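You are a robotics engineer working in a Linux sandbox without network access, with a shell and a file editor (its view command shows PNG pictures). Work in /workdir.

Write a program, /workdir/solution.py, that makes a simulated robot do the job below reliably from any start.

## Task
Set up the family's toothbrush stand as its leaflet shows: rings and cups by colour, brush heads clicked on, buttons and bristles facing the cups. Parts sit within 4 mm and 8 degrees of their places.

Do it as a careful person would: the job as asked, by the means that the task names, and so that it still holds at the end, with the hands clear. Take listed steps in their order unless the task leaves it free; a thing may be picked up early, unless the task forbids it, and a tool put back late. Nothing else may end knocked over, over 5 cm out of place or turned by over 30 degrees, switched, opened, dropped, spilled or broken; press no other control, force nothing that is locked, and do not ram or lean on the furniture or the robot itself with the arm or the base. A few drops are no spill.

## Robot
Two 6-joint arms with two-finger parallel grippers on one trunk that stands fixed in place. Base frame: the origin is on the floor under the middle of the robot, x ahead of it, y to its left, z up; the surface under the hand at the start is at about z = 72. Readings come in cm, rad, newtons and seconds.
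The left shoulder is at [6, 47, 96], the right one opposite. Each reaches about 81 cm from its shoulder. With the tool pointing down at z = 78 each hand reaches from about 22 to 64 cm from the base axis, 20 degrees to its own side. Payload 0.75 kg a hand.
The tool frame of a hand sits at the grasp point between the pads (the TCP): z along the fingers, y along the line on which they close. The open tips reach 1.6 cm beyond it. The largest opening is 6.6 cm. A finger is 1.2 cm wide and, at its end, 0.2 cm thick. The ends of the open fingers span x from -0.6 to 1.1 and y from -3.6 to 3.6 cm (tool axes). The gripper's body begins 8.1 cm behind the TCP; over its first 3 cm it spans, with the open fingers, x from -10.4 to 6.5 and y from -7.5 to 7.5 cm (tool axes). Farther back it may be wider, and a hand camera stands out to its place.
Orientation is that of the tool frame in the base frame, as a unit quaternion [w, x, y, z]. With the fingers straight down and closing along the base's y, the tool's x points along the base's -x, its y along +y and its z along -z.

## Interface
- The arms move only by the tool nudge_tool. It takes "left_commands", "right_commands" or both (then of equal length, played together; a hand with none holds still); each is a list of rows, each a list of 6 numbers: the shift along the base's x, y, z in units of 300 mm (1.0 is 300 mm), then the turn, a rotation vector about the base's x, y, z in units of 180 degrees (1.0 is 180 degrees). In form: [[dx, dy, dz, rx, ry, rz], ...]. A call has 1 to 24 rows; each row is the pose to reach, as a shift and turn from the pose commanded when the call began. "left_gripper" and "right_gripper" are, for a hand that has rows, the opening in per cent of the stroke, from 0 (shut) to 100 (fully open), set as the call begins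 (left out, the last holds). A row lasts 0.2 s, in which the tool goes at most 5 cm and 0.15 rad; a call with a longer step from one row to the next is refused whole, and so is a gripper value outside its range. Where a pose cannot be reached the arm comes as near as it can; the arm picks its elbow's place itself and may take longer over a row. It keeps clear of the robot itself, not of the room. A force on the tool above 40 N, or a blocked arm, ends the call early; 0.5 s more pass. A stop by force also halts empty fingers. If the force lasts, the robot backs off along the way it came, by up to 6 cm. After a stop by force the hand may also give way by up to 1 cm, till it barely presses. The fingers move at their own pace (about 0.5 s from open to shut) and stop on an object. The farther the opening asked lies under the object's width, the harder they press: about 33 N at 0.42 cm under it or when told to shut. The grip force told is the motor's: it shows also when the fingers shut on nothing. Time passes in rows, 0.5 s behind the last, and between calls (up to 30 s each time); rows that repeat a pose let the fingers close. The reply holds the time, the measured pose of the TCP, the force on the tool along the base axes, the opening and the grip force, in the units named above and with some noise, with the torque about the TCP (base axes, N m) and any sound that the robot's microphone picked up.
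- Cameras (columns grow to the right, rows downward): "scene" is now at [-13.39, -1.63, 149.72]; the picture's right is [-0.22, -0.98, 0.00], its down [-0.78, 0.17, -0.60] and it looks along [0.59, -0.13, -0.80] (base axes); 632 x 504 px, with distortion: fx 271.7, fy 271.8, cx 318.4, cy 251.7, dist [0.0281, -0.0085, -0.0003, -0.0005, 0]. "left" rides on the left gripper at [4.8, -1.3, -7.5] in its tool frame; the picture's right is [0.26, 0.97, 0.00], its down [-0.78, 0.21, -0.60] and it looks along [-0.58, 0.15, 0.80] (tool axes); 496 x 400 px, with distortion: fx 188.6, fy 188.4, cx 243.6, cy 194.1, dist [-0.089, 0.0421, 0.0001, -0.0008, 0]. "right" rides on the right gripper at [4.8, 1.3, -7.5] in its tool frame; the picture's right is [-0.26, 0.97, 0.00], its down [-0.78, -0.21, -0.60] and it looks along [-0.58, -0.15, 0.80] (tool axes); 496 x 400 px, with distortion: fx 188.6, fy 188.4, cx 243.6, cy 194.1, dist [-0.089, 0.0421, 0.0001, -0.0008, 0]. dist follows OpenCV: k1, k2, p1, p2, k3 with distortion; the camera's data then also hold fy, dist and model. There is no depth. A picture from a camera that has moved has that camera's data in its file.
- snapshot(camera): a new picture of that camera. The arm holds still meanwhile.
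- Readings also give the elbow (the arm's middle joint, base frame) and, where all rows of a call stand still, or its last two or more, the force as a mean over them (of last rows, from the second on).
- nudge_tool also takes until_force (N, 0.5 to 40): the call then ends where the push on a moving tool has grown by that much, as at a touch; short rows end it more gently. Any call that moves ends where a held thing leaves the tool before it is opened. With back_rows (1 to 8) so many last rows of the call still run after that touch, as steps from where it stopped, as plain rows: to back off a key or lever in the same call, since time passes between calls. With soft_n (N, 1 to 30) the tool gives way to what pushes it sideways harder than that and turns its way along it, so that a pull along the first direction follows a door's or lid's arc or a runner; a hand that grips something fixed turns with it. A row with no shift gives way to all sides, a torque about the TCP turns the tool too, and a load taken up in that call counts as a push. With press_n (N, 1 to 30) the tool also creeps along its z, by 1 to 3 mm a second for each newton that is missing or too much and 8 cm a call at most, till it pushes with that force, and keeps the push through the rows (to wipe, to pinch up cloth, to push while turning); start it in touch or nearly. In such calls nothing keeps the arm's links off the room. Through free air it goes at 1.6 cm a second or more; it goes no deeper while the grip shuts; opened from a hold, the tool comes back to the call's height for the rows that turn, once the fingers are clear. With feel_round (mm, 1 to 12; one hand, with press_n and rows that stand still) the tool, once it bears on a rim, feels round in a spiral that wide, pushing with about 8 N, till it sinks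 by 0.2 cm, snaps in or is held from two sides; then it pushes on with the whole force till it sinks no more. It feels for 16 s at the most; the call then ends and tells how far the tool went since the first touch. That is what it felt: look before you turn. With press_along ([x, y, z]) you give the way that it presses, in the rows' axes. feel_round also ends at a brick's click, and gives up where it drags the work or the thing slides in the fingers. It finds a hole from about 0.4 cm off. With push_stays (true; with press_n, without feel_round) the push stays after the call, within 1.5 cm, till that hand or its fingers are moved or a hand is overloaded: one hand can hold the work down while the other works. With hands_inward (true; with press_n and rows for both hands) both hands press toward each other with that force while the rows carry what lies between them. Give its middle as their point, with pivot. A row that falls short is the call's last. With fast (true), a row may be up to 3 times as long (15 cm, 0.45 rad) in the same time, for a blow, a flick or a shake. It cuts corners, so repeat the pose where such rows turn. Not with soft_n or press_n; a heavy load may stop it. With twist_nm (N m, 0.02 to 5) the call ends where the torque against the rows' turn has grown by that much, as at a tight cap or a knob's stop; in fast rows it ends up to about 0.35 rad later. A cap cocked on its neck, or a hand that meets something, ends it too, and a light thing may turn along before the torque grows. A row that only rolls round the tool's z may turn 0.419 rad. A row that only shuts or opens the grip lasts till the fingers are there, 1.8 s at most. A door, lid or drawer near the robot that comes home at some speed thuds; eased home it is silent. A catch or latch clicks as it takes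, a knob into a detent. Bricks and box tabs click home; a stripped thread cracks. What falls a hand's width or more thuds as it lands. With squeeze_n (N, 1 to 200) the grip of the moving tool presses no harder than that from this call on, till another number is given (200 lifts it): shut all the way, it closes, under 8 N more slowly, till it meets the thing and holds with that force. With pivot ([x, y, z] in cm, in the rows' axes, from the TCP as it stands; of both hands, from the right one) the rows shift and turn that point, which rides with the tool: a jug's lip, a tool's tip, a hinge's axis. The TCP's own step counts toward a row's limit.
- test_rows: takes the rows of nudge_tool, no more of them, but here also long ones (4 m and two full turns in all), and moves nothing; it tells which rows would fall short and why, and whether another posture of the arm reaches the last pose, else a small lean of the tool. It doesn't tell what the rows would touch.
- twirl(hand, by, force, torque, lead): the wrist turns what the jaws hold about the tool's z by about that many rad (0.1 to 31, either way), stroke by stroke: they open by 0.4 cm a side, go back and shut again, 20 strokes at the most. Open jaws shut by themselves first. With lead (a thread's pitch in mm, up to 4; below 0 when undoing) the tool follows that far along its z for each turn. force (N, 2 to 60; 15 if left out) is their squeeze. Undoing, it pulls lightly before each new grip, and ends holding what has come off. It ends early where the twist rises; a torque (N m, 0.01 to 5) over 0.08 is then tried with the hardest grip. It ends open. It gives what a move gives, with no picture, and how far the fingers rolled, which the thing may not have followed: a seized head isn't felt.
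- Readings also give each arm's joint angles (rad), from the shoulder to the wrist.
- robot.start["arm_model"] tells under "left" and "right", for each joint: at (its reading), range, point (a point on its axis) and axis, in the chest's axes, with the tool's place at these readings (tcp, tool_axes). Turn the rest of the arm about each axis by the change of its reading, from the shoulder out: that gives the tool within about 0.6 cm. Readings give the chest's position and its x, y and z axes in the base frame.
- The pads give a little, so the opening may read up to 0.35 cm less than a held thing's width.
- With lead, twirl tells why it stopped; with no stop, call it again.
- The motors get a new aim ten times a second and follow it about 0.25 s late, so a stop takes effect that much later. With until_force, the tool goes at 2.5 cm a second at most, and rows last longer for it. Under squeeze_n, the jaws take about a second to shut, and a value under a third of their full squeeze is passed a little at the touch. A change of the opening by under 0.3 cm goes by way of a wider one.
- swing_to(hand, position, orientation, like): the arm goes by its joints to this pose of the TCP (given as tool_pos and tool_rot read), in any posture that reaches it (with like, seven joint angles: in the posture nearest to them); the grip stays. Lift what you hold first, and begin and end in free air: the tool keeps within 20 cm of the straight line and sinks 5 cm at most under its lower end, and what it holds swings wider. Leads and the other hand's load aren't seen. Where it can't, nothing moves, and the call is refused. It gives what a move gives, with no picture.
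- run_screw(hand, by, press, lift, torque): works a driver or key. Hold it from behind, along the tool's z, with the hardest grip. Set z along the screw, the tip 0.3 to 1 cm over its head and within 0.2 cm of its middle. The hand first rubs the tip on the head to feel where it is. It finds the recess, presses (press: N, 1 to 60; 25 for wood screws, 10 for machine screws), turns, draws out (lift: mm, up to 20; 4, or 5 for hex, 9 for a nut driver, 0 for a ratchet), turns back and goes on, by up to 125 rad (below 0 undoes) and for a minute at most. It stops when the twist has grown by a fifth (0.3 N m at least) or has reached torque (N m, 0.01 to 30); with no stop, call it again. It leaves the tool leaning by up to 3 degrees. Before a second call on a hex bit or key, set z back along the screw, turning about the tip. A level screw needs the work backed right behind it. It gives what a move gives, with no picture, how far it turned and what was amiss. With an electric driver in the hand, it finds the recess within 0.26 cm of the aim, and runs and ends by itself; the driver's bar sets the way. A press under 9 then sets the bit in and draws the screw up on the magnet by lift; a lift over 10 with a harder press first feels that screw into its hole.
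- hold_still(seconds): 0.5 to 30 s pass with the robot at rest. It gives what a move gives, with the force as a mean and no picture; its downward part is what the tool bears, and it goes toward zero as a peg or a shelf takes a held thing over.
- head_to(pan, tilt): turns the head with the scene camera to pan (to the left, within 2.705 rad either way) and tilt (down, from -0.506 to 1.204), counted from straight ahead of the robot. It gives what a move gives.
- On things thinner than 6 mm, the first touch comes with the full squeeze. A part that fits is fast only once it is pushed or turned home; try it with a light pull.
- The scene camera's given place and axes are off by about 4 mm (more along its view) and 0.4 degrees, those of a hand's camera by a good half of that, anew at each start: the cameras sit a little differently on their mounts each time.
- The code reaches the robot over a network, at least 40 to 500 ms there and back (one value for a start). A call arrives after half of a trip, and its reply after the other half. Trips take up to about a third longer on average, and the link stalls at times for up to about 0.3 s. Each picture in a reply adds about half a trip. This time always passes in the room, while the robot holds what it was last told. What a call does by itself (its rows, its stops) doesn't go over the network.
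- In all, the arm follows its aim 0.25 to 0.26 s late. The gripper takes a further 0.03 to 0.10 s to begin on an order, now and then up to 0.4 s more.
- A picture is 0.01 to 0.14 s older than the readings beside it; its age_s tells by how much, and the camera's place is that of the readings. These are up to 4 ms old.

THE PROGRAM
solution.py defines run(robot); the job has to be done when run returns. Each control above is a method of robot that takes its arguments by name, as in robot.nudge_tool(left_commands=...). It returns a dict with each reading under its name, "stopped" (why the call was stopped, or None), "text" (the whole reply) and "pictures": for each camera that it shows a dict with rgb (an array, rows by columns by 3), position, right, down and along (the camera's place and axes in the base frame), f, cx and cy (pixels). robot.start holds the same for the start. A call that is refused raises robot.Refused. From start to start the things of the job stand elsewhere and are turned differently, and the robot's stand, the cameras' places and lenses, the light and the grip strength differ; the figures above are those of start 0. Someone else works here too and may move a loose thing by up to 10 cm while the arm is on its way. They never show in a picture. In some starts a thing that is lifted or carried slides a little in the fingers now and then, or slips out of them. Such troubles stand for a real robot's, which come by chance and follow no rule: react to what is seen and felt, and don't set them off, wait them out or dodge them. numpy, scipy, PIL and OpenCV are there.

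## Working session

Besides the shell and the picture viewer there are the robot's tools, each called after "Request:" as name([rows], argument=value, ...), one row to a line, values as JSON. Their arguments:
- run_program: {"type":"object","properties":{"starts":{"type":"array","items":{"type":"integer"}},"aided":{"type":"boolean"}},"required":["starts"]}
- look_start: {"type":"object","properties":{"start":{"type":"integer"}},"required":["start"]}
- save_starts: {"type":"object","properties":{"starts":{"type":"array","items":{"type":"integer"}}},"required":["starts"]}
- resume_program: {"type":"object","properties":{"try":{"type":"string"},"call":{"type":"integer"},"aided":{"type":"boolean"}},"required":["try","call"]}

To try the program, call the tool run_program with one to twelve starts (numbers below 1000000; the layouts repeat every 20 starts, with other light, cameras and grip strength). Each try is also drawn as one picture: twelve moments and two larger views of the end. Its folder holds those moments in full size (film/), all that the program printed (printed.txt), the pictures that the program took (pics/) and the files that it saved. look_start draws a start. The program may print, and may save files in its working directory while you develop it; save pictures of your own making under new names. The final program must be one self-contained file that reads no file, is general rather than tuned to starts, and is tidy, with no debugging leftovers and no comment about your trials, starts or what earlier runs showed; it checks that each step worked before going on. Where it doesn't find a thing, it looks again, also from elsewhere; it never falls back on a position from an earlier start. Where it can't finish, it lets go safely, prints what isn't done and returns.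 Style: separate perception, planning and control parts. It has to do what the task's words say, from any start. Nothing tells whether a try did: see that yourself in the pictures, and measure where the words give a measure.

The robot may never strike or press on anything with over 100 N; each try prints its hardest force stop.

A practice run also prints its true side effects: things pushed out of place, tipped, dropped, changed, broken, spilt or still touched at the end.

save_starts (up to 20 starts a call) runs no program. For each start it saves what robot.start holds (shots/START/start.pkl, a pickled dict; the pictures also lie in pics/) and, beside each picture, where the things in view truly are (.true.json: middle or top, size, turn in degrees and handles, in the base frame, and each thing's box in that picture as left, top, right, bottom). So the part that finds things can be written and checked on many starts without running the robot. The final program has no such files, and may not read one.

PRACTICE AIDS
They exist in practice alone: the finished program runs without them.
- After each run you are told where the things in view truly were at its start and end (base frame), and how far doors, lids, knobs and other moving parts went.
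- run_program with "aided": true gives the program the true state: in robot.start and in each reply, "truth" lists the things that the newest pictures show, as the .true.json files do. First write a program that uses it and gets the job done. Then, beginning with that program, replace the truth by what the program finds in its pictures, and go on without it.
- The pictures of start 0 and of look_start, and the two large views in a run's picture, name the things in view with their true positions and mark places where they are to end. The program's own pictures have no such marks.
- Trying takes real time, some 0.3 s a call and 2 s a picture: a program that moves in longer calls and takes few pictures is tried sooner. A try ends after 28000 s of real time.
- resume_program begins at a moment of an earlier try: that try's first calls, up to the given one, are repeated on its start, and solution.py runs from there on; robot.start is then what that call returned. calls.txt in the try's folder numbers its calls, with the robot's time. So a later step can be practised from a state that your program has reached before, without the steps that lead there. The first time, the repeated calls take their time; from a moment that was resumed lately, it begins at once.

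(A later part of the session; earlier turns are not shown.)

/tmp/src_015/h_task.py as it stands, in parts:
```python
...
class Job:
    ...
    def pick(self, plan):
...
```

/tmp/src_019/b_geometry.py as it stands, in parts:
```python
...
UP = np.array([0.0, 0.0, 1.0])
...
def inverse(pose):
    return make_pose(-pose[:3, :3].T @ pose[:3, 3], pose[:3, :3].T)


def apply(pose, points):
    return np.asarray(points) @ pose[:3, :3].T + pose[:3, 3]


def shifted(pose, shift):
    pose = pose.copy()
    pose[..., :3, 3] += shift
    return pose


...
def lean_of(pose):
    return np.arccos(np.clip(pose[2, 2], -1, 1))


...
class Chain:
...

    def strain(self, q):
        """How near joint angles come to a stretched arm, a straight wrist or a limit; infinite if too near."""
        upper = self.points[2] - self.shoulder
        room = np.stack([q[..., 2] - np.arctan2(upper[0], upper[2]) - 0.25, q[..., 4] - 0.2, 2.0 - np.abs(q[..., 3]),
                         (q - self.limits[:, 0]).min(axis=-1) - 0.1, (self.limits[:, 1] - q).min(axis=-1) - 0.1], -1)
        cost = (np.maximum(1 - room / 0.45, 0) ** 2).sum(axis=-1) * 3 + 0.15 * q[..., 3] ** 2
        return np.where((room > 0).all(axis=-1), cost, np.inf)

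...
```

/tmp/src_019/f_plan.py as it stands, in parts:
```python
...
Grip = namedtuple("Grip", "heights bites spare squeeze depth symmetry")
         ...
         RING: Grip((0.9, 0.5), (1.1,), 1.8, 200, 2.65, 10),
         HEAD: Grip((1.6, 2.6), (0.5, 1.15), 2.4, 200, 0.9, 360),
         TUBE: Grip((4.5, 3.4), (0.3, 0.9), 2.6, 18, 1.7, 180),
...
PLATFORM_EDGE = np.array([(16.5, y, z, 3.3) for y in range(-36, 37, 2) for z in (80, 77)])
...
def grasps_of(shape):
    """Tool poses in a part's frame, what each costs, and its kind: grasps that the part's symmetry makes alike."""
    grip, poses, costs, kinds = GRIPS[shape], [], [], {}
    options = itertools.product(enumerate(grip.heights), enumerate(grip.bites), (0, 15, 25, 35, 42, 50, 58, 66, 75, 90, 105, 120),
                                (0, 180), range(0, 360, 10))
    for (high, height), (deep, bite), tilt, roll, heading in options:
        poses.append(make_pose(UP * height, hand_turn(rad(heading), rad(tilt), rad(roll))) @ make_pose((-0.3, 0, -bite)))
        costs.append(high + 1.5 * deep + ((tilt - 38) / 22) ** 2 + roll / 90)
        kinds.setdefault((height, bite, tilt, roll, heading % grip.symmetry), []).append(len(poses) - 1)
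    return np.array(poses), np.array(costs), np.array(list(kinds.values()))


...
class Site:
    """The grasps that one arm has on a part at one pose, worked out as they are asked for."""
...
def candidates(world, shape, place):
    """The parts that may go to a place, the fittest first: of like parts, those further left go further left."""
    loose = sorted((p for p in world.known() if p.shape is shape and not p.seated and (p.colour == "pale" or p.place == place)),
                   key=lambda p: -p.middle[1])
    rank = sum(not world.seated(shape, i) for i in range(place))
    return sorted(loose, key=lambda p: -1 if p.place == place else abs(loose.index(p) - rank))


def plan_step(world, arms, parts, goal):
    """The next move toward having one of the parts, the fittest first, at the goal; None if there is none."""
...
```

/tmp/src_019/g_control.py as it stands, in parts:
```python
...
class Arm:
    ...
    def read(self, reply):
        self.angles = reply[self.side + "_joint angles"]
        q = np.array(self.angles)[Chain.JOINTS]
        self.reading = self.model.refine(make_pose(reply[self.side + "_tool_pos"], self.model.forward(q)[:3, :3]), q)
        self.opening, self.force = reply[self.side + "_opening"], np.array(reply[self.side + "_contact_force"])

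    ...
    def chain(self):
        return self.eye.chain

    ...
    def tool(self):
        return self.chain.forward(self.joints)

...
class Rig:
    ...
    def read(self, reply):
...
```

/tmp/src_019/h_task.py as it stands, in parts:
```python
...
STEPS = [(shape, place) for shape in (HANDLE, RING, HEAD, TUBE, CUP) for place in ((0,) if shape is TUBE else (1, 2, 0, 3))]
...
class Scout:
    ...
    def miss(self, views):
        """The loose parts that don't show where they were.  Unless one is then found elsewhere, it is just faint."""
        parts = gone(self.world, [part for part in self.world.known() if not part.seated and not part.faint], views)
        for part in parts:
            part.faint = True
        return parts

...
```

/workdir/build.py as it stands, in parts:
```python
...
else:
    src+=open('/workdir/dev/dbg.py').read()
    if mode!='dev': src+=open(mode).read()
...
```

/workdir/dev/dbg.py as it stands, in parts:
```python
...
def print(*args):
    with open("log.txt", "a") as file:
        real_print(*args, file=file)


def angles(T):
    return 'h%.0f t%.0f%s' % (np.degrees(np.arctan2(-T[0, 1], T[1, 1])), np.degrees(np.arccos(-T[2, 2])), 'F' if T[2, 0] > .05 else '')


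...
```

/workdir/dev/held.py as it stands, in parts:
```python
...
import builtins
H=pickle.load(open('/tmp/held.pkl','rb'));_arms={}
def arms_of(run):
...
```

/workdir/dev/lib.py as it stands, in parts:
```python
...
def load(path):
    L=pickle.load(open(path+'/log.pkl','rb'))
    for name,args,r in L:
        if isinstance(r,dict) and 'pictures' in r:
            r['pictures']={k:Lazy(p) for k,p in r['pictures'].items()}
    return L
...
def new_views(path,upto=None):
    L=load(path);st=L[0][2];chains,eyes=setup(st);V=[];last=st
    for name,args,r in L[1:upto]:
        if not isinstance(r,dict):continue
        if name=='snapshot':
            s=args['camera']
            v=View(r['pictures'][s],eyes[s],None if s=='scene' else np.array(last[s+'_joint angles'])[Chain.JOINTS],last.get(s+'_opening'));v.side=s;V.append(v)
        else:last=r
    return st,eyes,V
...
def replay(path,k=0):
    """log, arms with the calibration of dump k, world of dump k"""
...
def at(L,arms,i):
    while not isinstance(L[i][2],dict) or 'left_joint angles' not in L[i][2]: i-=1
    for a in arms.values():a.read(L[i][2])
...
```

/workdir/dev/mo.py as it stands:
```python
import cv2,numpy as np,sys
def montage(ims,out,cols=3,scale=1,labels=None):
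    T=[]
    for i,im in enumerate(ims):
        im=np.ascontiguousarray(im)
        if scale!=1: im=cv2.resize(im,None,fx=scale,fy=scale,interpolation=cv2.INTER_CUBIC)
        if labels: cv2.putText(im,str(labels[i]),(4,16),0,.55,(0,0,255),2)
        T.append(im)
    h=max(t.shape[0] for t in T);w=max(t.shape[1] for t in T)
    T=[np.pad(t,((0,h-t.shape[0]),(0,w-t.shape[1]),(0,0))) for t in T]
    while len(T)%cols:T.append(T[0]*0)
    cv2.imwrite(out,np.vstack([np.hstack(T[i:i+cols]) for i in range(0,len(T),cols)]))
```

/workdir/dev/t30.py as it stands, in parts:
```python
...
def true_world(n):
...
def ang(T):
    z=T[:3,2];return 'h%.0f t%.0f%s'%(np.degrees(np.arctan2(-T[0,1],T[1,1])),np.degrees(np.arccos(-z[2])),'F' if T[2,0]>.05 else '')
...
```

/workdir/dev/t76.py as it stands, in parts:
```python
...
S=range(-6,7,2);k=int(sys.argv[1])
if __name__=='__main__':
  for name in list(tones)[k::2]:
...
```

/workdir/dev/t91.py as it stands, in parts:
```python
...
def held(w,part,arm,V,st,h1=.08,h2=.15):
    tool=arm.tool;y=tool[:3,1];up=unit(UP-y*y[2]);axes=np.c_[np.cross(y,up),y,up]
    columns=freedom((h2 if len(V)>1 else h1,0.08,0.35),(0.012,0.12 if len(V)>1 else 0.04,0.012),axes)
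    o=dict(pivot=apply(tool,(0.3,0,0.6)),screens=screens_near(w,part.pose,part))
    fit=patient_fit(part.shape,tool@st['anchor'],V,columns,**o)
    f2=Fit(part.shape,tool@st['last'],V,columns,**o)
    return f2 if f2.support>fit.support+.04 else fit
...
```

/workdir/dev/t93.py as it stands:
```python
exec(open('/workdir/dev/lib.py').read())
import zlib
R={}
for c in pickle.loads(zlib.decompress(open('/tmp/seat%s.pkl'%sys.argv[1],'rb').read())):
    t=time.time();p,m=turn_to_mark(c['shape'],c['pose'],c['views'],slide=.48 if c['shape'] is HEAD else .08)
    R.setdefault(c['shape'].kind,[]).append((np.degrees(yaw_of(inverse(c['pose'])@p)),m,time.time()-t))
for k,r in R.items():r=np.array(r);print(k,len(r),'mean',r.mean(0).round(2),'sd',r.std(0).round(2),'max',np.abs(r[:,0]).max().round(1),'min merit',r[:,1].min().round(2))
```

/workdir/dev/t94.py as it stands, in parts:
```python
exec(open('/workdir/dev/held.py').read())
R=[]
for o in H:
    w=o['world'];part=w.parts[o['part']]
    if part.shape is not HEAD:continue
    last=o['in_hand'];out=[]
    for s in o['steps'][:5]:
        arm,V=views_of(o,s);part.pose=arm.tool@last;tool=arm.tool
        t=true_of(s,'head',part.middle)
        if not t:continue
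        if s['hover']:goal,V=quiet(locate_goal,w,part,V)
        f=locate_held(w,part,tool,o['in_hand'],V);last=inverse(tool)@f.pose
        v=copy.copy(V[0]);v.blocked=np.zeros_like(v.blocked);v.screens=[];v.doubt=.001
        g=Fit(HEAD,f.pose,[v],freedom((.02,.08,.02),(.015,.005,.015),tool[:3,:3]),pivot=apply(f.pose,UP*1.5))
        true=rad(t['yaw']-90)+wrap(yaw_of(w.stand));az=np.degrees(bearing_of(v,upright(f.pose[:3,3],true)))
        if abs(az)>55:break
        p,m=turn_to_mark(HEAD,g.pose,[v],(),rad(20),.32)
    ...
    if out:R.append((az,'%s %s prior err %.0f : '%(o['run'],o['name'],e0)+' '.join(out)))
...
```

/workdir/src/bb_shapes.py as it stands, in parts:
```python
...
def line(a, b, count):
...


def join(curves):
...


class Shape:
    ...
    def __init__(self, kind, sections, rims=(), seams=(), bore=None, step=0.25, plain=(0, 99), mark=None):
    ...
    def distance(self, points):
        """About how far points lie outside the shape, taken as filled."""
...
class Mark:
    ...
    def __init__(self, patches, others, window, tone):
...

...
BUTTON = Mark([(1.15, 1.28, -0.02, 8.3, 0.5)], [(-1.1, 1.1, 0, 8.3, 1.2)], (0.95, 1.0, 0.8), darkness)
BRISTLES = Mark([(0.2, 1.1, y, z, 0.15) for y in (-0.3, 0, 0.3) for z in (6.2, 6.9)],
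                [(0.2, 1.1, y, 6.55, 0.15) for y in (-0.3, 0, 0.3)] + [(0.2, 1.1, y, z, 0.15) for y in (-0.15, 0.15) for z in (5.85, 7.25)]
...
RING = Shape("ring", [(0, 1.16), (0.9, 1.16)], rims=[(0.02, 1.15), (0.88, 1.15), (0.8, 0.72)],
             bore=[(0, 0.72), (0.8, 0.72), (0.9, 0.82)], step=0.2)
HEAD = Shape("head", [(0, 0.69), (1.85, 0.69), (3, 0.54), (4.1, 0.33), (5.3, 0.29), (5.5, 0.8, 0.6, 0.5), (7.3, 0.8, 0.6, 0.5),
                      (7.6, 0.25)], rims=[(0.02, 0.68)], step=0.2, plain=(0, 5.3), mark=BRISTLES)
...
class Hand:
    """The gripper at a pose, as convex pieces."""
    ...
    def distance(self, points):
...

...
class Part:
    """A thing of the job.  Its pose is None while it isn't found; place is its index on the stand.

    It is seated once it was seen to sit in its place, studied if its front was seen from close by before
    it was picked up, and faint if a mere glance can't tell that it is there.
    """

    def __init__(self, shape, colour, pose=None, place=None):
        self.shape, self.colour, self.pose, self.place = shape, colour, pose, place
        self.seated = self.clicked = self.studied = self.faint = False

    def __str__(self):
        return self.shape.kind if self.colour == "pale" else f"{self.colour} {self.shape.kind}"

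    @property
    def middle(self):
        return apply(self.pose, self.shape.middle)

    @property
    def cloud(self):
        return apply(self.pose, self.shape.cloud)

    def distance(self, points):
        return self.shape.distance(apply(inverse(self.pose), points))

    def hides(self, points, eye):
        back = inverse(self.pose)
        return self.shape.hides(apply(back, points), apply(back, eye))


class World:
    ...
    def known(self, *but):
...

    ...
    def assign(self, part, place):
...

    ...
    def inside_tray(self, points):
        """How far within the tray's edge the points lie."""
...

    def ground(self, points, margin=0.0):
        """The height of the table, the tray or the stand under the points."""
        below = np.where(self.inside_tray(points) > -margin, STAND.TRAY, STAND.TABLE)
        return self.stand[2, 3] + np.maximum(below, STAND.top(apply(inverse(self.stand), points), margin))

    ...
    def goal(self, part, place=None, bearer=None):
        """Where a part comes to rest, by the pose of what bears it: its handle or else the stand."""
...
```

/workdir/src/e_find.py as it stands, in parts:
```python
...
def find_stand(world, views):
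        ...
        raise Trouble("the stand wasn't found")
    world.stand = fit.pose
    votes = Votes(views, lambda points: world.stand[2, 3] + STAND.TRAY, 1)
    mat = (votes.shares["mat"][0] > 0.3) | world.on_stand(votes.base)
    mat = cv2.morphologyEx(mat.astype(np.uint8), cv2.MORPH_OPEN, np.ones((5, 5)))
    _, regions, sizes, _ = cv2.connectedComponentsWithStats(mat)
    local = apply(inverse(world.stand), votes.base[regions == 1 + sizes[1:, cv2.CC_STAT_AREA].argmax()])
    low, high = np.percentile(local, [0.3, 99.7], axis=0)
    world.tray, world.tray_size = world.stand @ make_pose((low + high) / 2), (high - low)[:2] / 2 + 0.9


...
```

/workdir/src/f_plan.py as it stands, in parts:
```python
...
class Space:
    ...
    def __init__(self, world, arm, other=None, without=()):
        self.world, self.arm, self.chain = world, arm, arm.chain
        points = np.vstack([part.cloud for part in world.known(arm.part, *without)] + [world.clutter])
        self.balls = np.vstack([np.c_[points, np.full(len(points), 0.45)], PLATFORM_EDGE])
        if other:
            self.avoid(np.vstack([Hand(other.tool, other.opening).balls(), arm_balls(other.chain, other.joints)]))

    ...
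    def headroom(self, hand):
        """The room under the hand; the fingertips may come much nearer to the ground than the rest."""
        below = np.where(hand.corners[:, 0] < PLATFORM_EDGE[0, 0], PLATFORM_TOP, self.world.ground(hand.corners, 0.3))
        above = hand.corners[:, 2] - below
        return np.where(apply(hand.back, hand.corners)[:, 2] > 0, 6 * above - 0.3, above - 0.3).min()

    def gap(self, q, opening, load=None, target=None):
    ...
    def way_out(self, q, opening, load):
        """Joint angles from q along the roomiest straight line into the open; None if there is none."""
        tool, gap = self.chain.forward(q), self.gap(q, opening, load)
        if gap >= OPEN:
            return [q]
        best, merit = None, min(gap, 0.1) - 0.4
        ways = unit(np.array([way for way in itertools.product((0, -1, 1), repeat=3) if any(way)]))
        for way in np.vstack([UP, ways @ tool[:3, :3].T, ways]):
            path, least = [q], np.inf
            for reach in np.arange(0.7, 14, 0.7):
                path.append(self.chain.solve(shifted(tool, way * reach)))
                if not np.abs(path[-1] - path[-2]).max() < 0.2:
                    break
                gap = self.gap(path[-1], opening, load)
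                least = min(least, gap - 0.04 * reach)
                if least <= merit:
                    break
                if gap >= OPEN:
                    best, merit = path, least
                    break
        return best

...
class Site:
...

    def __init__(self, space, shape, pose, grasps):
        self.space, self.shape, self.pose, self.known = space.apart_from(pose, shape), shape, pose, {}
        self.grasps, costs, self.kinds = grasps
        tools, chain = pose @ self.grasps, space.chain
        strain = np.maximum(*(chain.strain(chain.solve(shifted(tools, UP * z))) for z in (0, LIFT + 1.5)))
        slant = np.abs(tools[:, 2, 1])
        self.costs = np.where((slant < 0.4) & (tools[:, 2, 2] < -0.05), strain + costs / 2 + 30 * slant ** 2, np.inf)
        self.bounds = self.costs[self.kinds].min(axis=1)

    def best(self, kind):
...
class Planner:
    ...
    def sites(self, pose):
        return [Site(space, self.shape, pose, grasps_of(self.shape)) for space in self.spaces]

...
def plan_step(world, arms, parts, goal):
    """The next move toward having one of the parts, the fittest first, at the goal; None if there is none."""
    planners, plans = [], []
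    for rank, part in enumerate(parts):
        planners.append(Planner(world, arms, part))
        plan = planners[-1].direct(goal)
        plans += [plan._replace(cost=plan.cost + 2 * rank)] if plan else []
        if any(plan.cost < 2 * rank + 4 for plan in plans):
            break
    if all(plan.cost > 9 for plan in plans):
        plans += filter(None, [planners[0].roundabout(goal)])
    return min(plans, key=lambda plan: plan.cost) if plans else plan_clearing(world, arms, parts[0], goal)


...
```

```bash
cd /workdir; export OMP_NUM_THREADS=1 OPENBLAS_NUM_THREADS=1; python3 - <<'E'
p='/workdir/src/f_plan.py';s=open(p).read()
s=s.replace('''    """Tool poses in a part's frame, what each costs, and its kind: grasps that the part's symmetry makes alike."""
''','''    """Tool poses in a part's frame, what each costs, and its kind: grasps that the part's symmetry makes alike.

    A head may roll as it is gripped, and is best held where the hand's camera faces its bristles.
    """
''')
s=s.replace('''        costs.append(high + 1.5 * deep + ((tilt - 38) / 22) ** 2 + roll / 90)
''','''        askew = min((abs(heading - 180) + roll) / 35, 1) ** 2 * (shape is HEAD)
        costs.append(high + 1.5 * deep + ((tilt - 38) / 22) ** 2 + roll / 90 + 8 * askew)
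''')
s=s.replace("HEAD: Grip((1.6, 2.6), (0.5, 1.15), 2.4, 200, 0.9, 360)","HEAD: Grip((1.9, 2.6), (0.5, 1.15), 2.4, 200, 0.8, 360)")
open(p,'w').write(s)
E
cat > dev/t95.py <<'E'
__name__='x'
exec(open('/workdir/dev/t30.py').read())
for n in map(int,sys.argv[1:]):
    w=true_world(n);out=[];t0=time.time()
    for shape,place in STEPS[:12]:
        P=candidates(w,shape,place);goal=w.goal(P[0],place)
        if shape is HEAD:
            tr=plan_step(w,arms,P,goal);out.append('%d%s%s %.0f %s'%(place,tr.arm.side[0],'' if tr.final else '*',tr.cost,ang(tr.goal@tr.place.grasp)) if tr else 'NONE');p=tr.part if tr and tr.part in P else P[0]
        else:p=P[0]
        w.assign(p,place);p.seated=p.clicked=True;p.pose=w.goal(p)
    print(n,w.stand[:2,3].round(),'%.0fs'%(time.time()-t0),' | '.join(out),flush=True)
E
python3 dev/t95.py 0 1 2 3 4 5 6 7 8 9 > /tmp/o1.txt & python3 dev/t95.py 10 11 12 13 14 15 16 17 18 19 > /tmp/o2.txt; wait; cat /tmp/o1.txt /tmp/o2.txt
```

```text
0 [57.  1.] 26s 1l 2 h-10 t42 | 2r* 5 h-20 t15 | 0l 4 h-10 t15 | 3r 12 h-30 t50
1 [57.  1.] 3s 1l 2 h-10 t42 | 2r 7 h-0 t42 | 0l 3 h10 t25 | 3r 2 h-0 t25
2 [57.  1.] 6s 1l 2 h-10 t42 | 2r* 5 h-20 t15 | 0l 8 h-10 t15 | 3r 6 h-10 t25
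3 [57.  6.] 3s 1l 0 h-0 t35 | 2l 6 h-20 t42 | 0l 2 h-0 t15 | 3r 5 h-0 t35
4 [57.  1.] 5s 1l 2 h-10 t42 | 2r* 5 h-20 t15 | 0l 3 h10 t35 | 3r 3 h-10 t35
5 [62. -9.] 6s 1r* 5 h-20 t25 | 2r 9 h10 t25 | 0l* 10 h-20 t25 | 3r 3 h-10 t25
6 [57. 11.] 7s 1l 0 h-0 t35 | 2l 5 h-20 t35 | 0l 5 h20 t15 | 3l 11 h-20 t50
7 [62.  6.] 7s 1l 1 h-0 t42 | 2l 11 h-10 t58 | 0l 8 h-20 t25 | 3l* 12 h-20 t15
8 [62.  6.] 9s 1l 1 h-0 t42 | 2l 11 h-10 t58 | 0l 8 h-20 t25 | 3l* 12 h-20 t15
9 [62. -4.] 8s 1l 8 h-20 t50 | 2r* 4 h-20 t15 | 0l* 10 h-20 t15 | 3r 8 h-10 t25
10 [57.  1.] 6s 1l 2 h-10 t42 | 2r 8 h-0 t50 | 0l 8 h-10 t15 | 3r 3 h-0 t25
11 [57. 11.] 1s 1l 0 h-0 t35 | 2l 4 h-20 t35 | 0l 3 h-0 t15 | 3l 5 h-10 t50
12 [57.  1.] 4s 1l 2 h-10 t42 | 2r 7 h-0 t50 | 0l 3 h-0 t25 | 3r 2 h-0 t25
13 [57. 11.] 4s 1l 0 h-0 t35 | 2l 4 h-20 t35 | 0l 4 h-10 t25 | 3l* 14 h-20 t0
14 [57.  6.] 10s 1l 0 h-0 t35 | 2l* 8 h-20 t15 | 0l 4 h-0 t15 | 3r 12 h-20 t58
15 [62.  6.] 15s 1l 1 h-0 t42 | 2l* 17 h-40 t25 | 0l 5 h-0 t25 | 3r* 12 h-30 t15
16 [57.  1.] 7s 1l 2 h-10 t42 | 2r* 5 h-20 t15 | 0l 3 h10 t25 | 3r 3 h-0 t25
17 [57. -4.] 8s 1l 4 h-10 t50 | 2r 6 h-10 t42 | 0l* 7 h-20 t15 | 3r 2 h-0 t15
18 [57.  1.] 6s 1l 2 h-10 t42 | 2r* 5 h-20 t15 | 0l 4 h10 t25 | 3r 3 h-10 t35
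19 [57.  6.] 3s 1l 0 h-0 t35 | 2l 8 h-20 t42 | 0l 2 h-0 t15 | 3r 5 h-0 t35
```

```bash
cd /workdir; export OMP_NUM_THREADS=1 OPENBLAS_NUM_THREADS=1; cat > dev/t96.py <<'E'
exec(open('/workdir/dev/lib.py').read())
H=[(o['path'],o['name'],o['side'],o['grip']) for o in pickle.load(open('/tmp/held.pkl','rb')) if o['name'].startswith('head')];R=[];cur=None
for path,name,side,g in H:
    if path!=cur:L,arms,head,w=replay(path,0);cur=path
    a=arms[side];S=[]
    for i in (g-1,g,g+1):
        at(L,arms,i);T=L[i][2].get('truth') or [];T=[t for t in T if 'head' in t['name'] and np.hypot(*(np.array(t['centre'])-a.tool[:3,3])[:2])<2]
        if T:S.append((a.tool,T[0],a.opening,a.force))
    if len(S)<3:continue
    y=S[0][0][:3,1];ax=np.array([np.cross(y,UP),y]);rel=[ax@(np.array(t['centre'])-T[:3,3])*10 for T,t,_,_ in S]
    R.append((S[2][1]['yaw']-S[0][1]['yaw'],'%s %-20s yaw %+.0f %+.0f tilt %.0f %.0f %.0f'%(path[-2:],name,S[1][1]['yaw']-S[0][1]['yaw'],S[2][1]['yaw']-S[0][1]['yaw'],*[s[1]['tilt'] for s in S]),'rel',rel[0].round(1),rel[2].round(1),'hand moved',(ax@(S[1][0]-S[0][0])[:3,3]*10).round(1),'op',S[1][2],S[2][2]))
for r in sorted(R,key=lambda r:r[0]):print(*r[1:])
E
python3 dev/t96.py
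```

```text
t4 head1 l h-30 t35     yaw -14 -14 tilt 0 0 0 rel [-5.9 -2.9] [-7.7 -1.4] hand moved [ 1.2 -0.5] op 1.22 1.22
11 head2 l h-29 t35     yaw -9 -9 tilt 0 0 0 rel [-0.6 -7. ] [-1.1 -7.8] hand moved [0.5 0.6] op 1.21 1.21
t0 head1 l h-30 t35     yaw -2 -3 tilt 0 1 0 rel [-1.2 -2.2] [-1.9 -3. ] hand moved [-0.2  0.4] op 1.24 1.23
t0 head2 r h60 t42      yaw -3 -3 tilt 0 0 0 rel [-1.6 -0.2] [-1.5  0.6] hand moved [ 0.4 -0.4] op 1.19 1.19
19 head0 l h-70 t25     yaw -4 -3 tilt 0 1 2 rel [-0.2 -0.9] [-0.1  0.8] hand moved [ 0.1 -1.1] op 1.26 1.26
t2 head0 l h-70 t35     yaw -2 -2 tilt 0 1 1 rel [ 2.  -1.5] [ 1.9 -0.2] hand moved [-0.9 -1.3] op 1.21 1.21
t8 head2 l h-40 t50     yaw -1 -2 tilt 0 3 0 rel [3.8 4.2] [4.5 4. ] hand moved [ 0.2 -0.2] op 1.15 1.11
t8 head0 l h10 t42      yaw -1 -2 tilt 0 1 1 rel [-6.6  5.6] [-7.   5.5] hand moved [ 0.2 -0.2] op 1.24 1.24
t0 head0 l h-70 t35     yaw -1 -1 tilt 0 1 1 rel [ 0.1 -3.7] [-0.6 -3.2] hand moved [0.  0.2] op 1.23 1.23
11 head1 l h1 t35       yaw +0 +0 tilt 0 1 1 rel [-0.4 -7.1] [-0.5 -6.5] hand moved [0.4 0. ] op 1.29 1.29
14 head2 l h-60 t42     yaw +0 +0 tilt 0 1 1 rel [-1.3 -6.1] [-2.4 -4.5] hand moved [ 0.1 -0.6] op 1.24 1.24
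14 head0 l h-30 t15     yaw +0 +0 tilt 0 2 2 rel [-3.9 -6.2] [-4.7 -6.4] hand moved [ 0.2 -0.5] op 1.2 1.2
t2 head2 r h70 t42      yaw +0 +0 tilt 0 3 4 rel [1.5 2.8] [0.2 1.7] hand moved [ 0.8 -0.7] op 1.24 1.24
t2 head3 r h-20 t42     yaw +0 +0 tilt 0 4 4 rel [ 5.9 -0.2] [6.5 3.3] hand moved [ 0.2 -0.5] op 1.12 1.13
t4 head2 r h60 t42      yaw +0 +0 tilt 0 1 1 rel [-1.4  2.5] [-1.7  1.2] hand moved [0.1 0. ] op 1.26 1.26
t4 head3 r h60 t25      yaw +0 +0 tilt 0 0 1 rel [ 1.2 -4. ] [ 0.8 -2.3] hand moved [ 1.  -0.7] op 1.25 1.24
t5 head0 l h-20 t50     yaw +0 +0 tilt 0 0 0 rel [ 2.  -0.2] [1.4 0.3] hand moved [ 1.3 -1.3] op 1.23 1.23
19 head1 l h-20 t35     yaw +0 +1 tilt 0 1 1 rel [-1.9 -4.2] [-2.3 -2.4] hand moved [-0.  -0.3] op 1.2 1.2
t2 head1 l h-20 t35     yaw +0 +1 tilt 0 1 0 rel [-0.9  1.4] [-0.3  0.6] hand moved [-0.4  1. ] op 1.2 1.2
t8 head1 l h-20 t42     yaw +1 +1 tilt 0 1 0 rel [-5.   2.9] [-5.4  4.3] hand moved [ 0.3 -0.6] op 1.22 1.22
19 head2 l h-60 t42     yaw +1 +2 tilt 0 4 4 rel [ 1.9 -5.3] [-0.8 -3.3] hand moved [ 0.1 -0. ] op 1.3 1.26
t5 head1 r h50 t50      yaw +2 +2 tilt 0 0 1 rel [ 3.7 -1.3] [3.9 0.4] hand moved [ 0.1 -1.9] op 1.3 1.3
14 head1 l h-20 t35     yaw +2 +3 tilt 0 1 1 rel [-3.4 -4.6] [-4.3 -2.3] hand moved [ 0.3 -1.2] op 1.2 1.2
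t5 head2 r h-10 t42     yaw +0 +3 tilt 0 0 1 rel [ 1.3 -0.8] [ 1.  -1.8] hand moved [ 0.2 -0.1] op 1.24 1.25
11 head0 l h-99 t25     yaw +7 +7 tilt 0 2 2 rel [1.6 2.4] [0.8 6.2] hand moved [ 0.5 -1.6] op 1.24 1.24
```

```bash
cd /workdir; export OMP_NUM_THREADS=1 OPENBLAS_NUM_THREADS=1; cat > dev/t97.py <<'E'
import pickle,sys,numpy as np
for run in sys.argv[1:]:
    L=pickle.load(open(run+'/log.pkl','rb'));lines=open(run+'/log.txt').read().split('\n')
    def yaws(i0,i1,place):
        out=[]
        for i in range(i0,min(i1,len(L))):
            r=L[i][2]
            if not isinstance(r,dict) or not r.get('truth'):continue
            T=r['truth'];hs=sorted([t for t in T if 'handle' in t['name']],key=lambda t:-t['centre'][1])
            if len(hs)<4:continue
            h=hs[place];hd=[t for t in T if 'head' in t['name'] and abs(t['centre'][1]-h['centre'][1])<2 and t['centre'][2]>88]
            x=(int(h['yaw']+90),int(hd[0]['yaw']+90) if hd else None)
            if not out or out[-1]!=x:out.append(x)
        return out
    for l in lines:
        if l.startswith('adjust') and 'tube' not in l:
            f=l.split();c=int(f[-1]);y=yaws(c,c+24,int(f[2]))
            if y and y[0][1] is not None:print(run[-2:],' '.join(f[1:9]),y)
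E
python3 dev/t97.py runs/019_start{0,4,5,11,14}
```

```text
t0 head 2 right 1.1 by 7.9 h12 t42 [(-1, -5), (3, 2)]
t0 head 2 right 1.2 by -5.7 h26 t42 [(3, 2), (4, 3), (-1, -3)]
t4 head 1 left 0.4 by 9.5 h-39 t35 [(1, -10), (-1, -13), (9, -3)]
t4 handle 1 left 8.3 by -6.6 h-3 t58 [(9, -3), (3, -10)]
t4 head 1 left 0.4 by 7.9 h-37 t35 [(3, -10), (9, -2)]
t4 handle 1 left 8.3 by -5.2 h-4 t58 [(9, -2), (4, -7)]
t4 head 1 left 0.4 by 6.4 h-46 t35 [(4, -7), (4, -8), (5, -1)]
t4 head 2 right 1.0 by 6.8 h14 t42 [(4, -2)]
t5 head 2 right 0.4 by -6.8 h17 t35 [(1, 9), (-5, 2)]
t5 handle 2 right 8.8 by 7.8 h-8 t58 [(-5, 2), (3, 10), (4, 11)]
t5 head 2 right 0.4 by -7.1 h17 t35 [(4, 11), (-3, 4)]
t5 head 0 left 2.8 by -5.3 h-55 t50 [(4, 4), (-1, -1), (0, -1)]
11 head 0 left 0.1 by -8.8 h19 t35 [(-2, 9), (-9, 0)]
11 handle 0 left 5.1 by 11.6 h-81 t58 [(-9, 0), (-8, 0), (3, 12), (4, 13)]
11 head 0 left 0.1 by -12.8 h-57 t35 [(4, 13), (-8, 0)]
11 handle 0 left 5.1 by 11.9 h-81 t58 [(-8, 0), (-6, 2), (5, 14), (6, 14)]
11 head 0 left 0.1 by -15.0 h-54 t35 [(6, 14), (-9, -1), (-9, 0)]
11 handle 0 left 5.0 by 10.6 h-80 t58 [(-9, 0), (-8, 0), (2, 10)]
11 head 0 left 0.1 by -10.2 h-59 t35 [(2, 10), (-8, 0)]
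11 handle 0 left 5.1 by 10.8 h-80 t58 [(-8, 0), (-7, 0), (3, 11), (4, 12)]
11 head 0 left 0.1 by -10.9 h-59 t35 [(4, 12), (-6, 1)]
11 handle 0 left 5.0 by 8.3 h-78 t58 [(-6, 1), (-5, 2), (3, 10)]
11 head 0 left 0.2 by -10.0 h21 t35 [(3, 10), (-5, 0)]
11 handle 0 left 5.0 by 8.6 h-78 t58 [(-5, 0), (-5, 1), (3, 9)]
11 head 0 left 0.1 by -8.0 h-51 t35 [(3, 9), (5, 10), (-2, 3)]
11 head 2 left 0.7 by 7.8 h-17 t42 [(1, -8), (9, 0)]
```

```bash
cd /workdir; export OMP_NUM_THREADS=1 OPENBLAS_NUM_THREADS=1; sed -i 's/(0.2, 1.1, y/(0.2, 1.0, y/g' src/bb_shapes.py; sed -i 's/roll \/ 90 + 8 \* askew/roll \/ 90 + 4 * askew/' src/f_plan.py; (python3 dev/t93.py 0; python3 dev/t93.py 1) | grep head & python3 dev/t94.py | awk '{printf "%s:", $2; for(i=11;i<=NF;i++){split($i,a,"(");printf " %s",a[1]}; printf " | "}'; wait; echo; sed -n 472,505p runs/019_start4/log.txt | grep -v -E "cand|presence" | cut -c1-250
```

```text
-54: : -27 9 7 | -34: : -1 -6 -6 | -26: : -1 -5 -9 | -25: : 5 1 3 1 | -20: : -3 0 -0 | -19: : 0 3 4 3 | -15: : -3 -4 -5 -4 | -15: : 2 3 8 | -14: : -3 2 -2 1 | -14: : 4 3 4 | -14: : -0 1 1 2 | -13: : 1 1 1 -1 | -13: : -1 -0 -1 -0 | -9: : -1 2 0 2 1 | -9: : -0 | 7: : -0 -2 -6 -3 -1 | 20: : -1 0 1 3 0 | 40: : -1 -0 -5 -5 | 45: : -3 -0 -7 -2 | 52: : -2 -9 -12 -8 | head 26 mean [-0.45  0.93  0.23] sd [1.83 0.02 0.04] max 4.1 min merit 0.84
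head 33 mean [0.79 0.91 0.25] sd [1.67 0.03 0.05] max 4.8 min merit 0.76

   at 1606.7 910
   study 0.55 mark 0.69 views 2 [ 0.1   0.09 -0.01] yaw 25.0 -> 25.0 1713.5 961
head 3 right final 2.9 h-95 t25 h60 t25 1713.5 961
STOP None ['right hand out of reach, approached as far as the arm can: row 4 (row 4: joint 2 at its end (1 is at the shoulder); short by 1.3 cm and 0.0 rad)']
Setback: the arm was stopped: out of reach.
   at 1736.4 971
   study 0.48 mark 0.64 views 2 [0.09 0.06 0.  ] yaw 19.5 -> 26.1 1845.0 1022
head 3 right final 2.9 h-94 t25 h60 t25 1845.0 1022
STOP None ['right hand out of reach, approached as far as the arm can: row 7 (row 7: joint 2 at its end (1 is at the shoulder); short by 0.7 cm and 0.0 rad)']
Setback: the arm was stopped: out of reach.
   at 1867.9 1032
STOP None ['right hand out of reach, approached as far as the arm can: row 3 (row 3: joint 2 at its end (1 is at the shoulder); short by 0.4 cm and 0.0 rad)']
Setback: the arm was stopped: out of reach.
   at 1870.7 1034
```

```bash
cd /workdir; export OMP_NUM_THREADS=1 OPENBLAS_NUM_THREADS=1; sed -i 's/(0.2, 1.0, y/(0.2, 1.04, y/g' src/bb_shapes.py; cat > /tmp/x.py <<'E'
exec(open('/workdir/dev/lib.py').read())
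L,arms,head,w=replay('runs/019_start4');a=arms['right']
print(a.chain.limits.T, a.eye.zeros)
for i in list(range(964,972))+[1030,1031,1033]:
    if L[i][0]!='snapshot':at(L,arms,i);print(i,L[i][0],a.reading,a.tool[:3,3].round(1),round(float(a.chain.strain(a.joints)),1))
print([p.pose[:3,3].round(1) for p in w.known() if p.shape is HEAD])
E
python3 /tmp/x.py; sed -n 455,471p runs/019_start4/log.txt | cut -c1-130
```

```text
[[-3.054 -1.815  0.035 -3.054 -1.833 -3.054]
 [ 3.054  1.222  3.107  3.054  2.199  3.054]] [-0.008 -0.001 -0.014  0.032 -0.009 -0.008]
964 nudge_tool [ 1.059  0.989  0.555 -0.232  2.014  2.668] [34.1 -4.8 90.3] 3.8
965 nudge_tool [ 1.059  0.989  0.555 -0.232  2.014  2.668] [34.1 -4.8 90.3] 3.8
968 nudge_tool [ 1.052  1.014  0.611 -0.225  1.941  2.679] [34.5 -4.9 87.2] 3.1
969 nudge_tool [ 1.049  1.228  0.419 -0.227  1.9    2.684] [35.7 -3.3 80.1] inf
970 swing_to [ 1.049  1.225  0.426 -0.227  1.892  2.685] [35.7 -3.3 80. ] inf
971 nudge_tool [ 1.057  1.241  0.406 -0.223  1.898  2.69 ] [35.3 -2.9 79.7] inf
1030 nudge_tool [ 1.051  1.236  0.461 -0.223  1.853  2.676] [35.5 -3.4 78.4] inf
1031 swing_to [ 1.05   1.233  0.473 -0.223  1.843  2.675] [35.5 -3.4 78.2] inf
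1033 swing_to [ 1.051  1.242  0.457 -0.223  1.844  2.673] [35.6 -3.2 78.1] inf
[array([38.7, 11.4, 73. ]), array([38.8,  4.4, 73. ]), array([38.9, -9.4, 73. ]), array([38.9, -2.5, 73. ])]
   goal fit 0.33 n 445 spread 0.12 [ 0.03  0.19 -0.16] [array([-0.12, -0.15,  0.22]), array([ 0.01,  0.01, -0.01]), array([-0.06, 
   seat handle 0.51 mark 0.91 n 405 fronts 2 aside 0.15 above 0.12 lean 0.9 turn -2.5 1502.2 864
   goal fit 0.54 n 394 spread 0.12 [-0.3   0.01  0.21] [array([-0.04,  0.05,  0.05]), array([-0.09,  0.04,  0.02]), array([-0.07, 
   seat blue ring 0.62 mark 0.00 n 267 fronts 2 aside 0.03 above -0.05 lean 1.2 turn 0.0 1502.2 864
   goal fit 0.54 n 394 spread 0.12 [-0.31  0.01  0.21] [array([-0.04,  0.05,  0.05]), array([-0.09,  0.04,  0.02]), array([-0.07, 
   seat head 0.68 mark 0.90 n 254 fronts 2 aside 0.03 above -0.17 lean 0.1 turn 0.8 1502.2 864
head 3 right staged 2.0 h10 t25 h170 t25 1502.2 864
   seen 0.54 n 64 [-0.15  0.08 -0.02] lean 0.4 1535.7 875
   at grasp [-0.1  0.7 -0.6]
   gripped 1.28 1.38 [ 0.1  0.2 -0.7] 878
   held 0.76 n 36 spread 0.12 [-0.18 -0.04  0.45] [-0.3 -1.5  0.1] 1.28
   held 0.67 n 35 spread 0.13 [ 0.11  0.03 -0.29] [ 0.4 -1.2 -0.2] 1.28
   staged 0.57 [ 0.01 -0.35 -0.04] 1569.8 891
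   study 0.49 mark 0.77 views 2 [-0.19  0.15 -0.03] yaw 160.5 -> 46.9 1593.9 901
head 3 right final 1.9 h-53 t35 h80 t35 1593.9 901
   seen 0.28 n 64 [0.07 0.1  0.  ] lean 0.2 1606.7 910
Setback: the head isn't where it was.
```

```bash
cd /workdir; export OMP_NUM_THREADS=1 OPENBLAS_NUM_THREADS=1; python3 - <<'E'
def sub(p,*pairs):
    s=open(p).read()
    for a,b in pairs:
        assert s.count(a)==1,(p,a,s.count(a));s=s.replace(a,b)
    open(p,'w').write(s)
open('/workdir/dev/sub.py','w').write('''def sub(p,*pairs):
    p='/workdir/src/'+p;s=open(p).read()
    for a,b in pairs:
        assert s.count(a)==1,(p,a,s.count(a));s=s.replace(a,b)
    open(p,'w').write(s)
def cut(p,a,b,new):
    p='/workdir/src/'+p;s=open(p).read();i=s.index(a);j=s.index(b,i) if b else len(s)
    open(p,'w').write(s[:i]+new+s[j:])
''')
E
cat > /tmp/x.py <<'E'
exec(open('/workdir/dev/lib.py').read())
for run in sorted(glob.glob('runs/01[5-9]_start*')):
    try:D=pickle.load(open(run+'/dumps.pkl','rb'))[0]
    except Exception:continue
    c=(inverse(D['stand'])@D['tray'])[:2,3];h=D['tray_size'];print(run[5:],(c-h).round(2),(c+h).round(2),end=' | ')
E
python3 /tmp/x.py; echo; grep -h -E "^(blue|pink|green|yellow) ring" runs/019_start{0,11,14}/log.txt | cut -c1-60 | paste - - -
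```

```text
015_start0 [-28.9 -28.6] [ 3.85 28.53] | 015_start1 [-28.78 -28.38] [ 3.66 28.45] | 015_start10 [-28.85 -28.46] [ 3.91 28.69] | 015_start2 [-28.81 -28.34] [ 3.7  28.44] | 015_start3 [-28.8  -28.28] [ 3.88 28.48] | 015_start7 [-28.92 -27.82] [ 3.8  28.54] | 017_start0 [-28.92 -28.59] [ 3.86 28.54] | 017_start1 [-28.73 -28.39] [ 3.66 28.39] | 017_start7 [-28.91 -28.16] [ 3.7  28.55] | 018_start11 [-28.82 -28.49] [ 3.95 28.49] | 018_start13 [-29.   -28.49] [ 3.84 28.66] | 018_start14 [-28.95 -28.7 ] [ 3.83 28.47] | 018_start25 [-28.64 -28.61] [ 3.34 28.52] | 018_start4 [-28.82 -28.16] [ 3.71 28.26] | 018_start46 [-29.05 -28.44] [ 3.86 28.72] | 019_start0 [-28.92 -28.45] [ 3.83 28.55] | 019_start11 [-28.92 -28.54] [ 3.7  28.45] | 019_start14 [-28.88 -28.68] [ 3.9  28.47] | 019_start19 [-28.99 -28.63] [ 3.66 28.02] | 019_start2 [-28.83 -28.62] [ 3.69 28.49] | 019_start4 [-28.8  -28.28] [ 3.81 28.23] | 019_start5 [-28.84 -28.7 ] [ 3.59 28.42] | 019_start8 [-28.89 -28.36] [ 3.6  28.45] | 
pink ring 1 left final 2.2 h170 t25 h-40 t25 557.9 310	green ring 2 right staged 7.5 h-160 t15 h-30 t15 648.7 351	green ring 2 right staged 8.1 h-0 t0 h130 t0 778.0 411
green ring 2 right final 2.9 h130 t35 h40 t35 859.8 435	blue ring 0 left final 1.1 h-179 t6 h0 t42 940.7 475	yellow ring 3 right final 1.1 h30 t25 h30 t25 1033.3 519
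pink ring 1 left final 2.5 h0 t7 h-29 t15 483.7 262	green ring 2 left final 2.3 h-10 t25 h-39 t25 564.4 305	blue ring 0 left final 1.0 h10 t25 h-19 t25 637.3 348
yellow ring 3 left staged 4.5 h-160 t15 h21 t15 704.6 383	yellow ring 3 left final 8.6 h150 t35 h-39 t35 811.8 439	yellow ring 3 left final 5.8 h-150 t35 h-39 t35 927.5 497
yellow ring 3 left final 6.2 h-152 t38 h-39 t35 1032.1 552	yellow ring 3 left final 6.3 h-150 t35 h-39 t35 1138.1 608	pink ring 1 left final 7.7 h160 t15 h-30 t15 473.5 248
green ring 2 left final 3.0 h-20 t35 h-40 t35 590.4 301	blue ring 0 left final 0.7 h-140 t25 h-30 t25 667.1 341	blue ring 0 left final 0.7 h-150 t25 h-30 t25 765.2 396
blue ring 0 left final 1.7 h-160 t15 h-30 t15 874.6 451	yellow ring 3 right final 4.0 h40 t34 h40 t35 975.3 492	
```

```bash
cd /workdir; export OMP_NUM_THREADS=1 OPENBLAS_NUM_THREADS=1; cat > /tmp/e1.py <<'E'
exec(open('/workdir/dev/sub.py').read())
sub('e_find.py',('(high - low)[:2] / 2 + 0.9','(high - low)[:2] / 2 + 1.15'))
sub('bb_shapes.py',('''    def ground(self, points, margin=0.0):''','''    def tray_edge(self):
        """Balls (x, y, z, radius) along the tray's edge."""
        corners = np.c_[(self.tray_size - 0.2) * [(1, 1), (-1, 1), (-1, -1), (1, -1), (1, 1)], np.full(5, -0.3)]
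        points = apply(self.tray, join([line(a, b, 100) for a, b in itertools.pairwise(corners)])[0])
        return np.c_[points, np.full(len(points), 0.28)]

    def ground(self, points, margin=0.0):'''),
('''    It is seated once it was seen to sit in its place, studied if its front was seen from close by before
    it was picked up, and faint if a mere glance can't tell that it is there.
''','''    It is seated once it was seen to sit in its place, studied if its front was seen from close by before
    it was put there, and faint if a mere glance can't tell that it is there.  misses are the tool poses
    at which the fingers failed to get hold of it.
'''),
('''        self.seated = self.clicked = self.studied = self.faint = False
''','''        self.seated = self.clicked = self.studied = self.faint = False
        self.misses = []
'''))
sub('f_plan.py',
('''        self.balls = np.vstack([np.c_[points, np.full(len(points), 0.45)], PLATFORM_EDGE])
''','''        self.balls, self.edge = np.vstack([np.c_[points, np.full(len(points), 0.45)], PLATFORM_EDGE]), world.tray_edge()
'''),
('''        return np.where(apply(hand.back, hand.corners)[:, 2] > 0, 6 * above - 0.3, above - 0.3).min()
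''','''        room = np.where(apply(hand.back, hand.corners)[:, 2] > 0, 6 * above - 0.3, above - 0.3).min()
        near = self.edge[np.linalg.norm(self.edge[:, :3] - hand.tool[:3, 3], axis=1) < 5]
        return min(room, 2.5 * (hand.distance(near[:, :3]) - near[:, 3]).min() - 0.2) if len(near) else room
'''),
('''                if not np.abs(path[-1] - path[-2]).max() < 0.2:
''','''                if not np.abs(path[-1] - path[-2]).max() < 0.2 or self.chain.leeway(path[-1]) < min(0.05, self.chain.leeway(q)):
'''),
('''    def __init__(self, space, shape, pose, grasps):''','''    def __init__(self, space, shape, pose, grasps, misses=()):'''),
('''        self.bounds = self.costs[self.kinds].min(axis=1)
''','''        for miss in misses:
            if np.linalg.norm(miss[:3, 3] - apply(pose, shape.middle)) < shape.extent + 1.5:
                self.costs += 5 * np.exp(-((tools - miss)[:, :3, :3] ** 2).sum(axis=(1, 2)) / 0.6)
        self.bounds = self.costs[self.kinds].min(axis=1)
'''),
('''        return [Site(space, self.shape, pose, grasps_of(self.shape)) for space in self.spaces]''',
 '''        return [Site(space, self.shape, pose, grasps_of(self.shape), self.part.misses) for space in self.spaces]'''),
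('''    if all(plan.cost > 9 for plan in plans):
''','''    if all(plan.cost > 9 and plan.part.shape is not HEAD for plan in plans):
'''))
sub('b_geometry.py',
('''    def strain(self, q):''','''    def leeway(self, q):
        """How far joint angles are from the nearest limit."""
        return np.minimum(q - self.limits[:, 0], self.limits[:, 1] - q).min(axis=-1)

    def strain(self, q):'''),
('''                         (q - self.limits[:, 0]).min(axis=-1) - 0.1, (self.limits[:, 1] - q).min(axis=-1) - 0.1], -1)''','''                         self.leeway(q) - 0.1], -1)'''))
E
python3 /tmp/e1.py; cat > dev/t98.py <<'E'
exec(open('/workdir/dev/lib.py').read())
exec([l for l in open('/workdir/dev/dbg.py').read().split('\n\n\n') if l.startswith('def angles')][0])
def world_at(run,call):
    D=pickle.load(open(run+'/dumps.pkl','rb'));k=max(i for i,d in enumerate(D) if d['call']<=call);L,arms,head,w=replay(run,k);at(L,arms,call-1)
    for p,c in zip(w.parts,D[k]['clicked']):p.clicked=c
    if '019' in run:w.tray_size=w.tray_size+.25
    return L,arms,head,w
if __name__=='__main__':
  for run,call,place in (('0',351,2),('11',383,3),('11',439,3),('14',341,0),('14',248,1),('19',407,3)):
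    L,arms,head,w=world_at('runs/019_start'+run,call);P=candidates(w,RING,place);t=time.time()
    for k in range(2):
        plan=plan_step(w,list(arms.values()),P,w.goal(P[0],place));tool=plan.part.pose@plan.pick.grasp;E=w.tray_edge()
        print(run,'inside %.2f lean %.0f'%(w.inside_tray(P[0].middle),np.degrees(lean_of(P[0].pose))),plan.part,plan.arm.side,plan.final,'%.1f'%plan.cost,angles(tool),'open %.1f edge gap %.2f'%(plan.pick.opening,(Hand(shifted(tool,-UP*.15),plan.pick.opening).distance(E[:,:3])-E[:,3]).min()),'%.0fs'%(time.time()-t))
        plan.part.misses.append(tool)
E
python3 dev/t98.py
```

```text
0 inside -1.44 lean 0 green ring right False 8.0 h-160 t15 open 3.3 edge gap 0.02 15s
0 inside -1.44 lean 0 green ring right False 8.5 h0 t0 open 4.1 edge gap 0.45 33s
11 inside -1.34 lean 0 yellow ring left False 5.2 h-180 t15 open 4.1 edge gap 0.43 16s
11 inside -1.34 lean 0 yellow ring left False 7.8 h0 t0 open 4.1 edge gap 0.33 33s
11 inside -1.28 lean 0 yellow ring left False 5.3 h180 t15 open 4.1 edge gap 0.38 23s
11 inside -1.28 lean 0 yellow ring left False 7.9 h-0 t0 open 4.1 edge gap 0.28 40s
14 inside -2.32 lean 0 blue ring left True 0.7 h-150 t25 open 3.3 edge gap 0.31 1s
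14 inside -2.32 lean 0 blue ring left True 1.9 h150 t25 open 3.3 edge gap 0.31 3s
14 inside -1.76 lean 0 pink ring left True 7.7 h160 t15 open 3.3 edge gap 0.17 9s
14 inside -1.76 lean 0 pink ring left False 5.4 h-0 t0 open 4.1 edge gap 0.77 26s
19 inside -0.36 lean 46 yellow ring left True 4.1 h-180 t4 open 4.1 edge gap 0.08 1s
19 inside -0.36 lean 46 yellow ring left True 5.8 h0 t4F open 4.1 edge gap 0.08 1s
```

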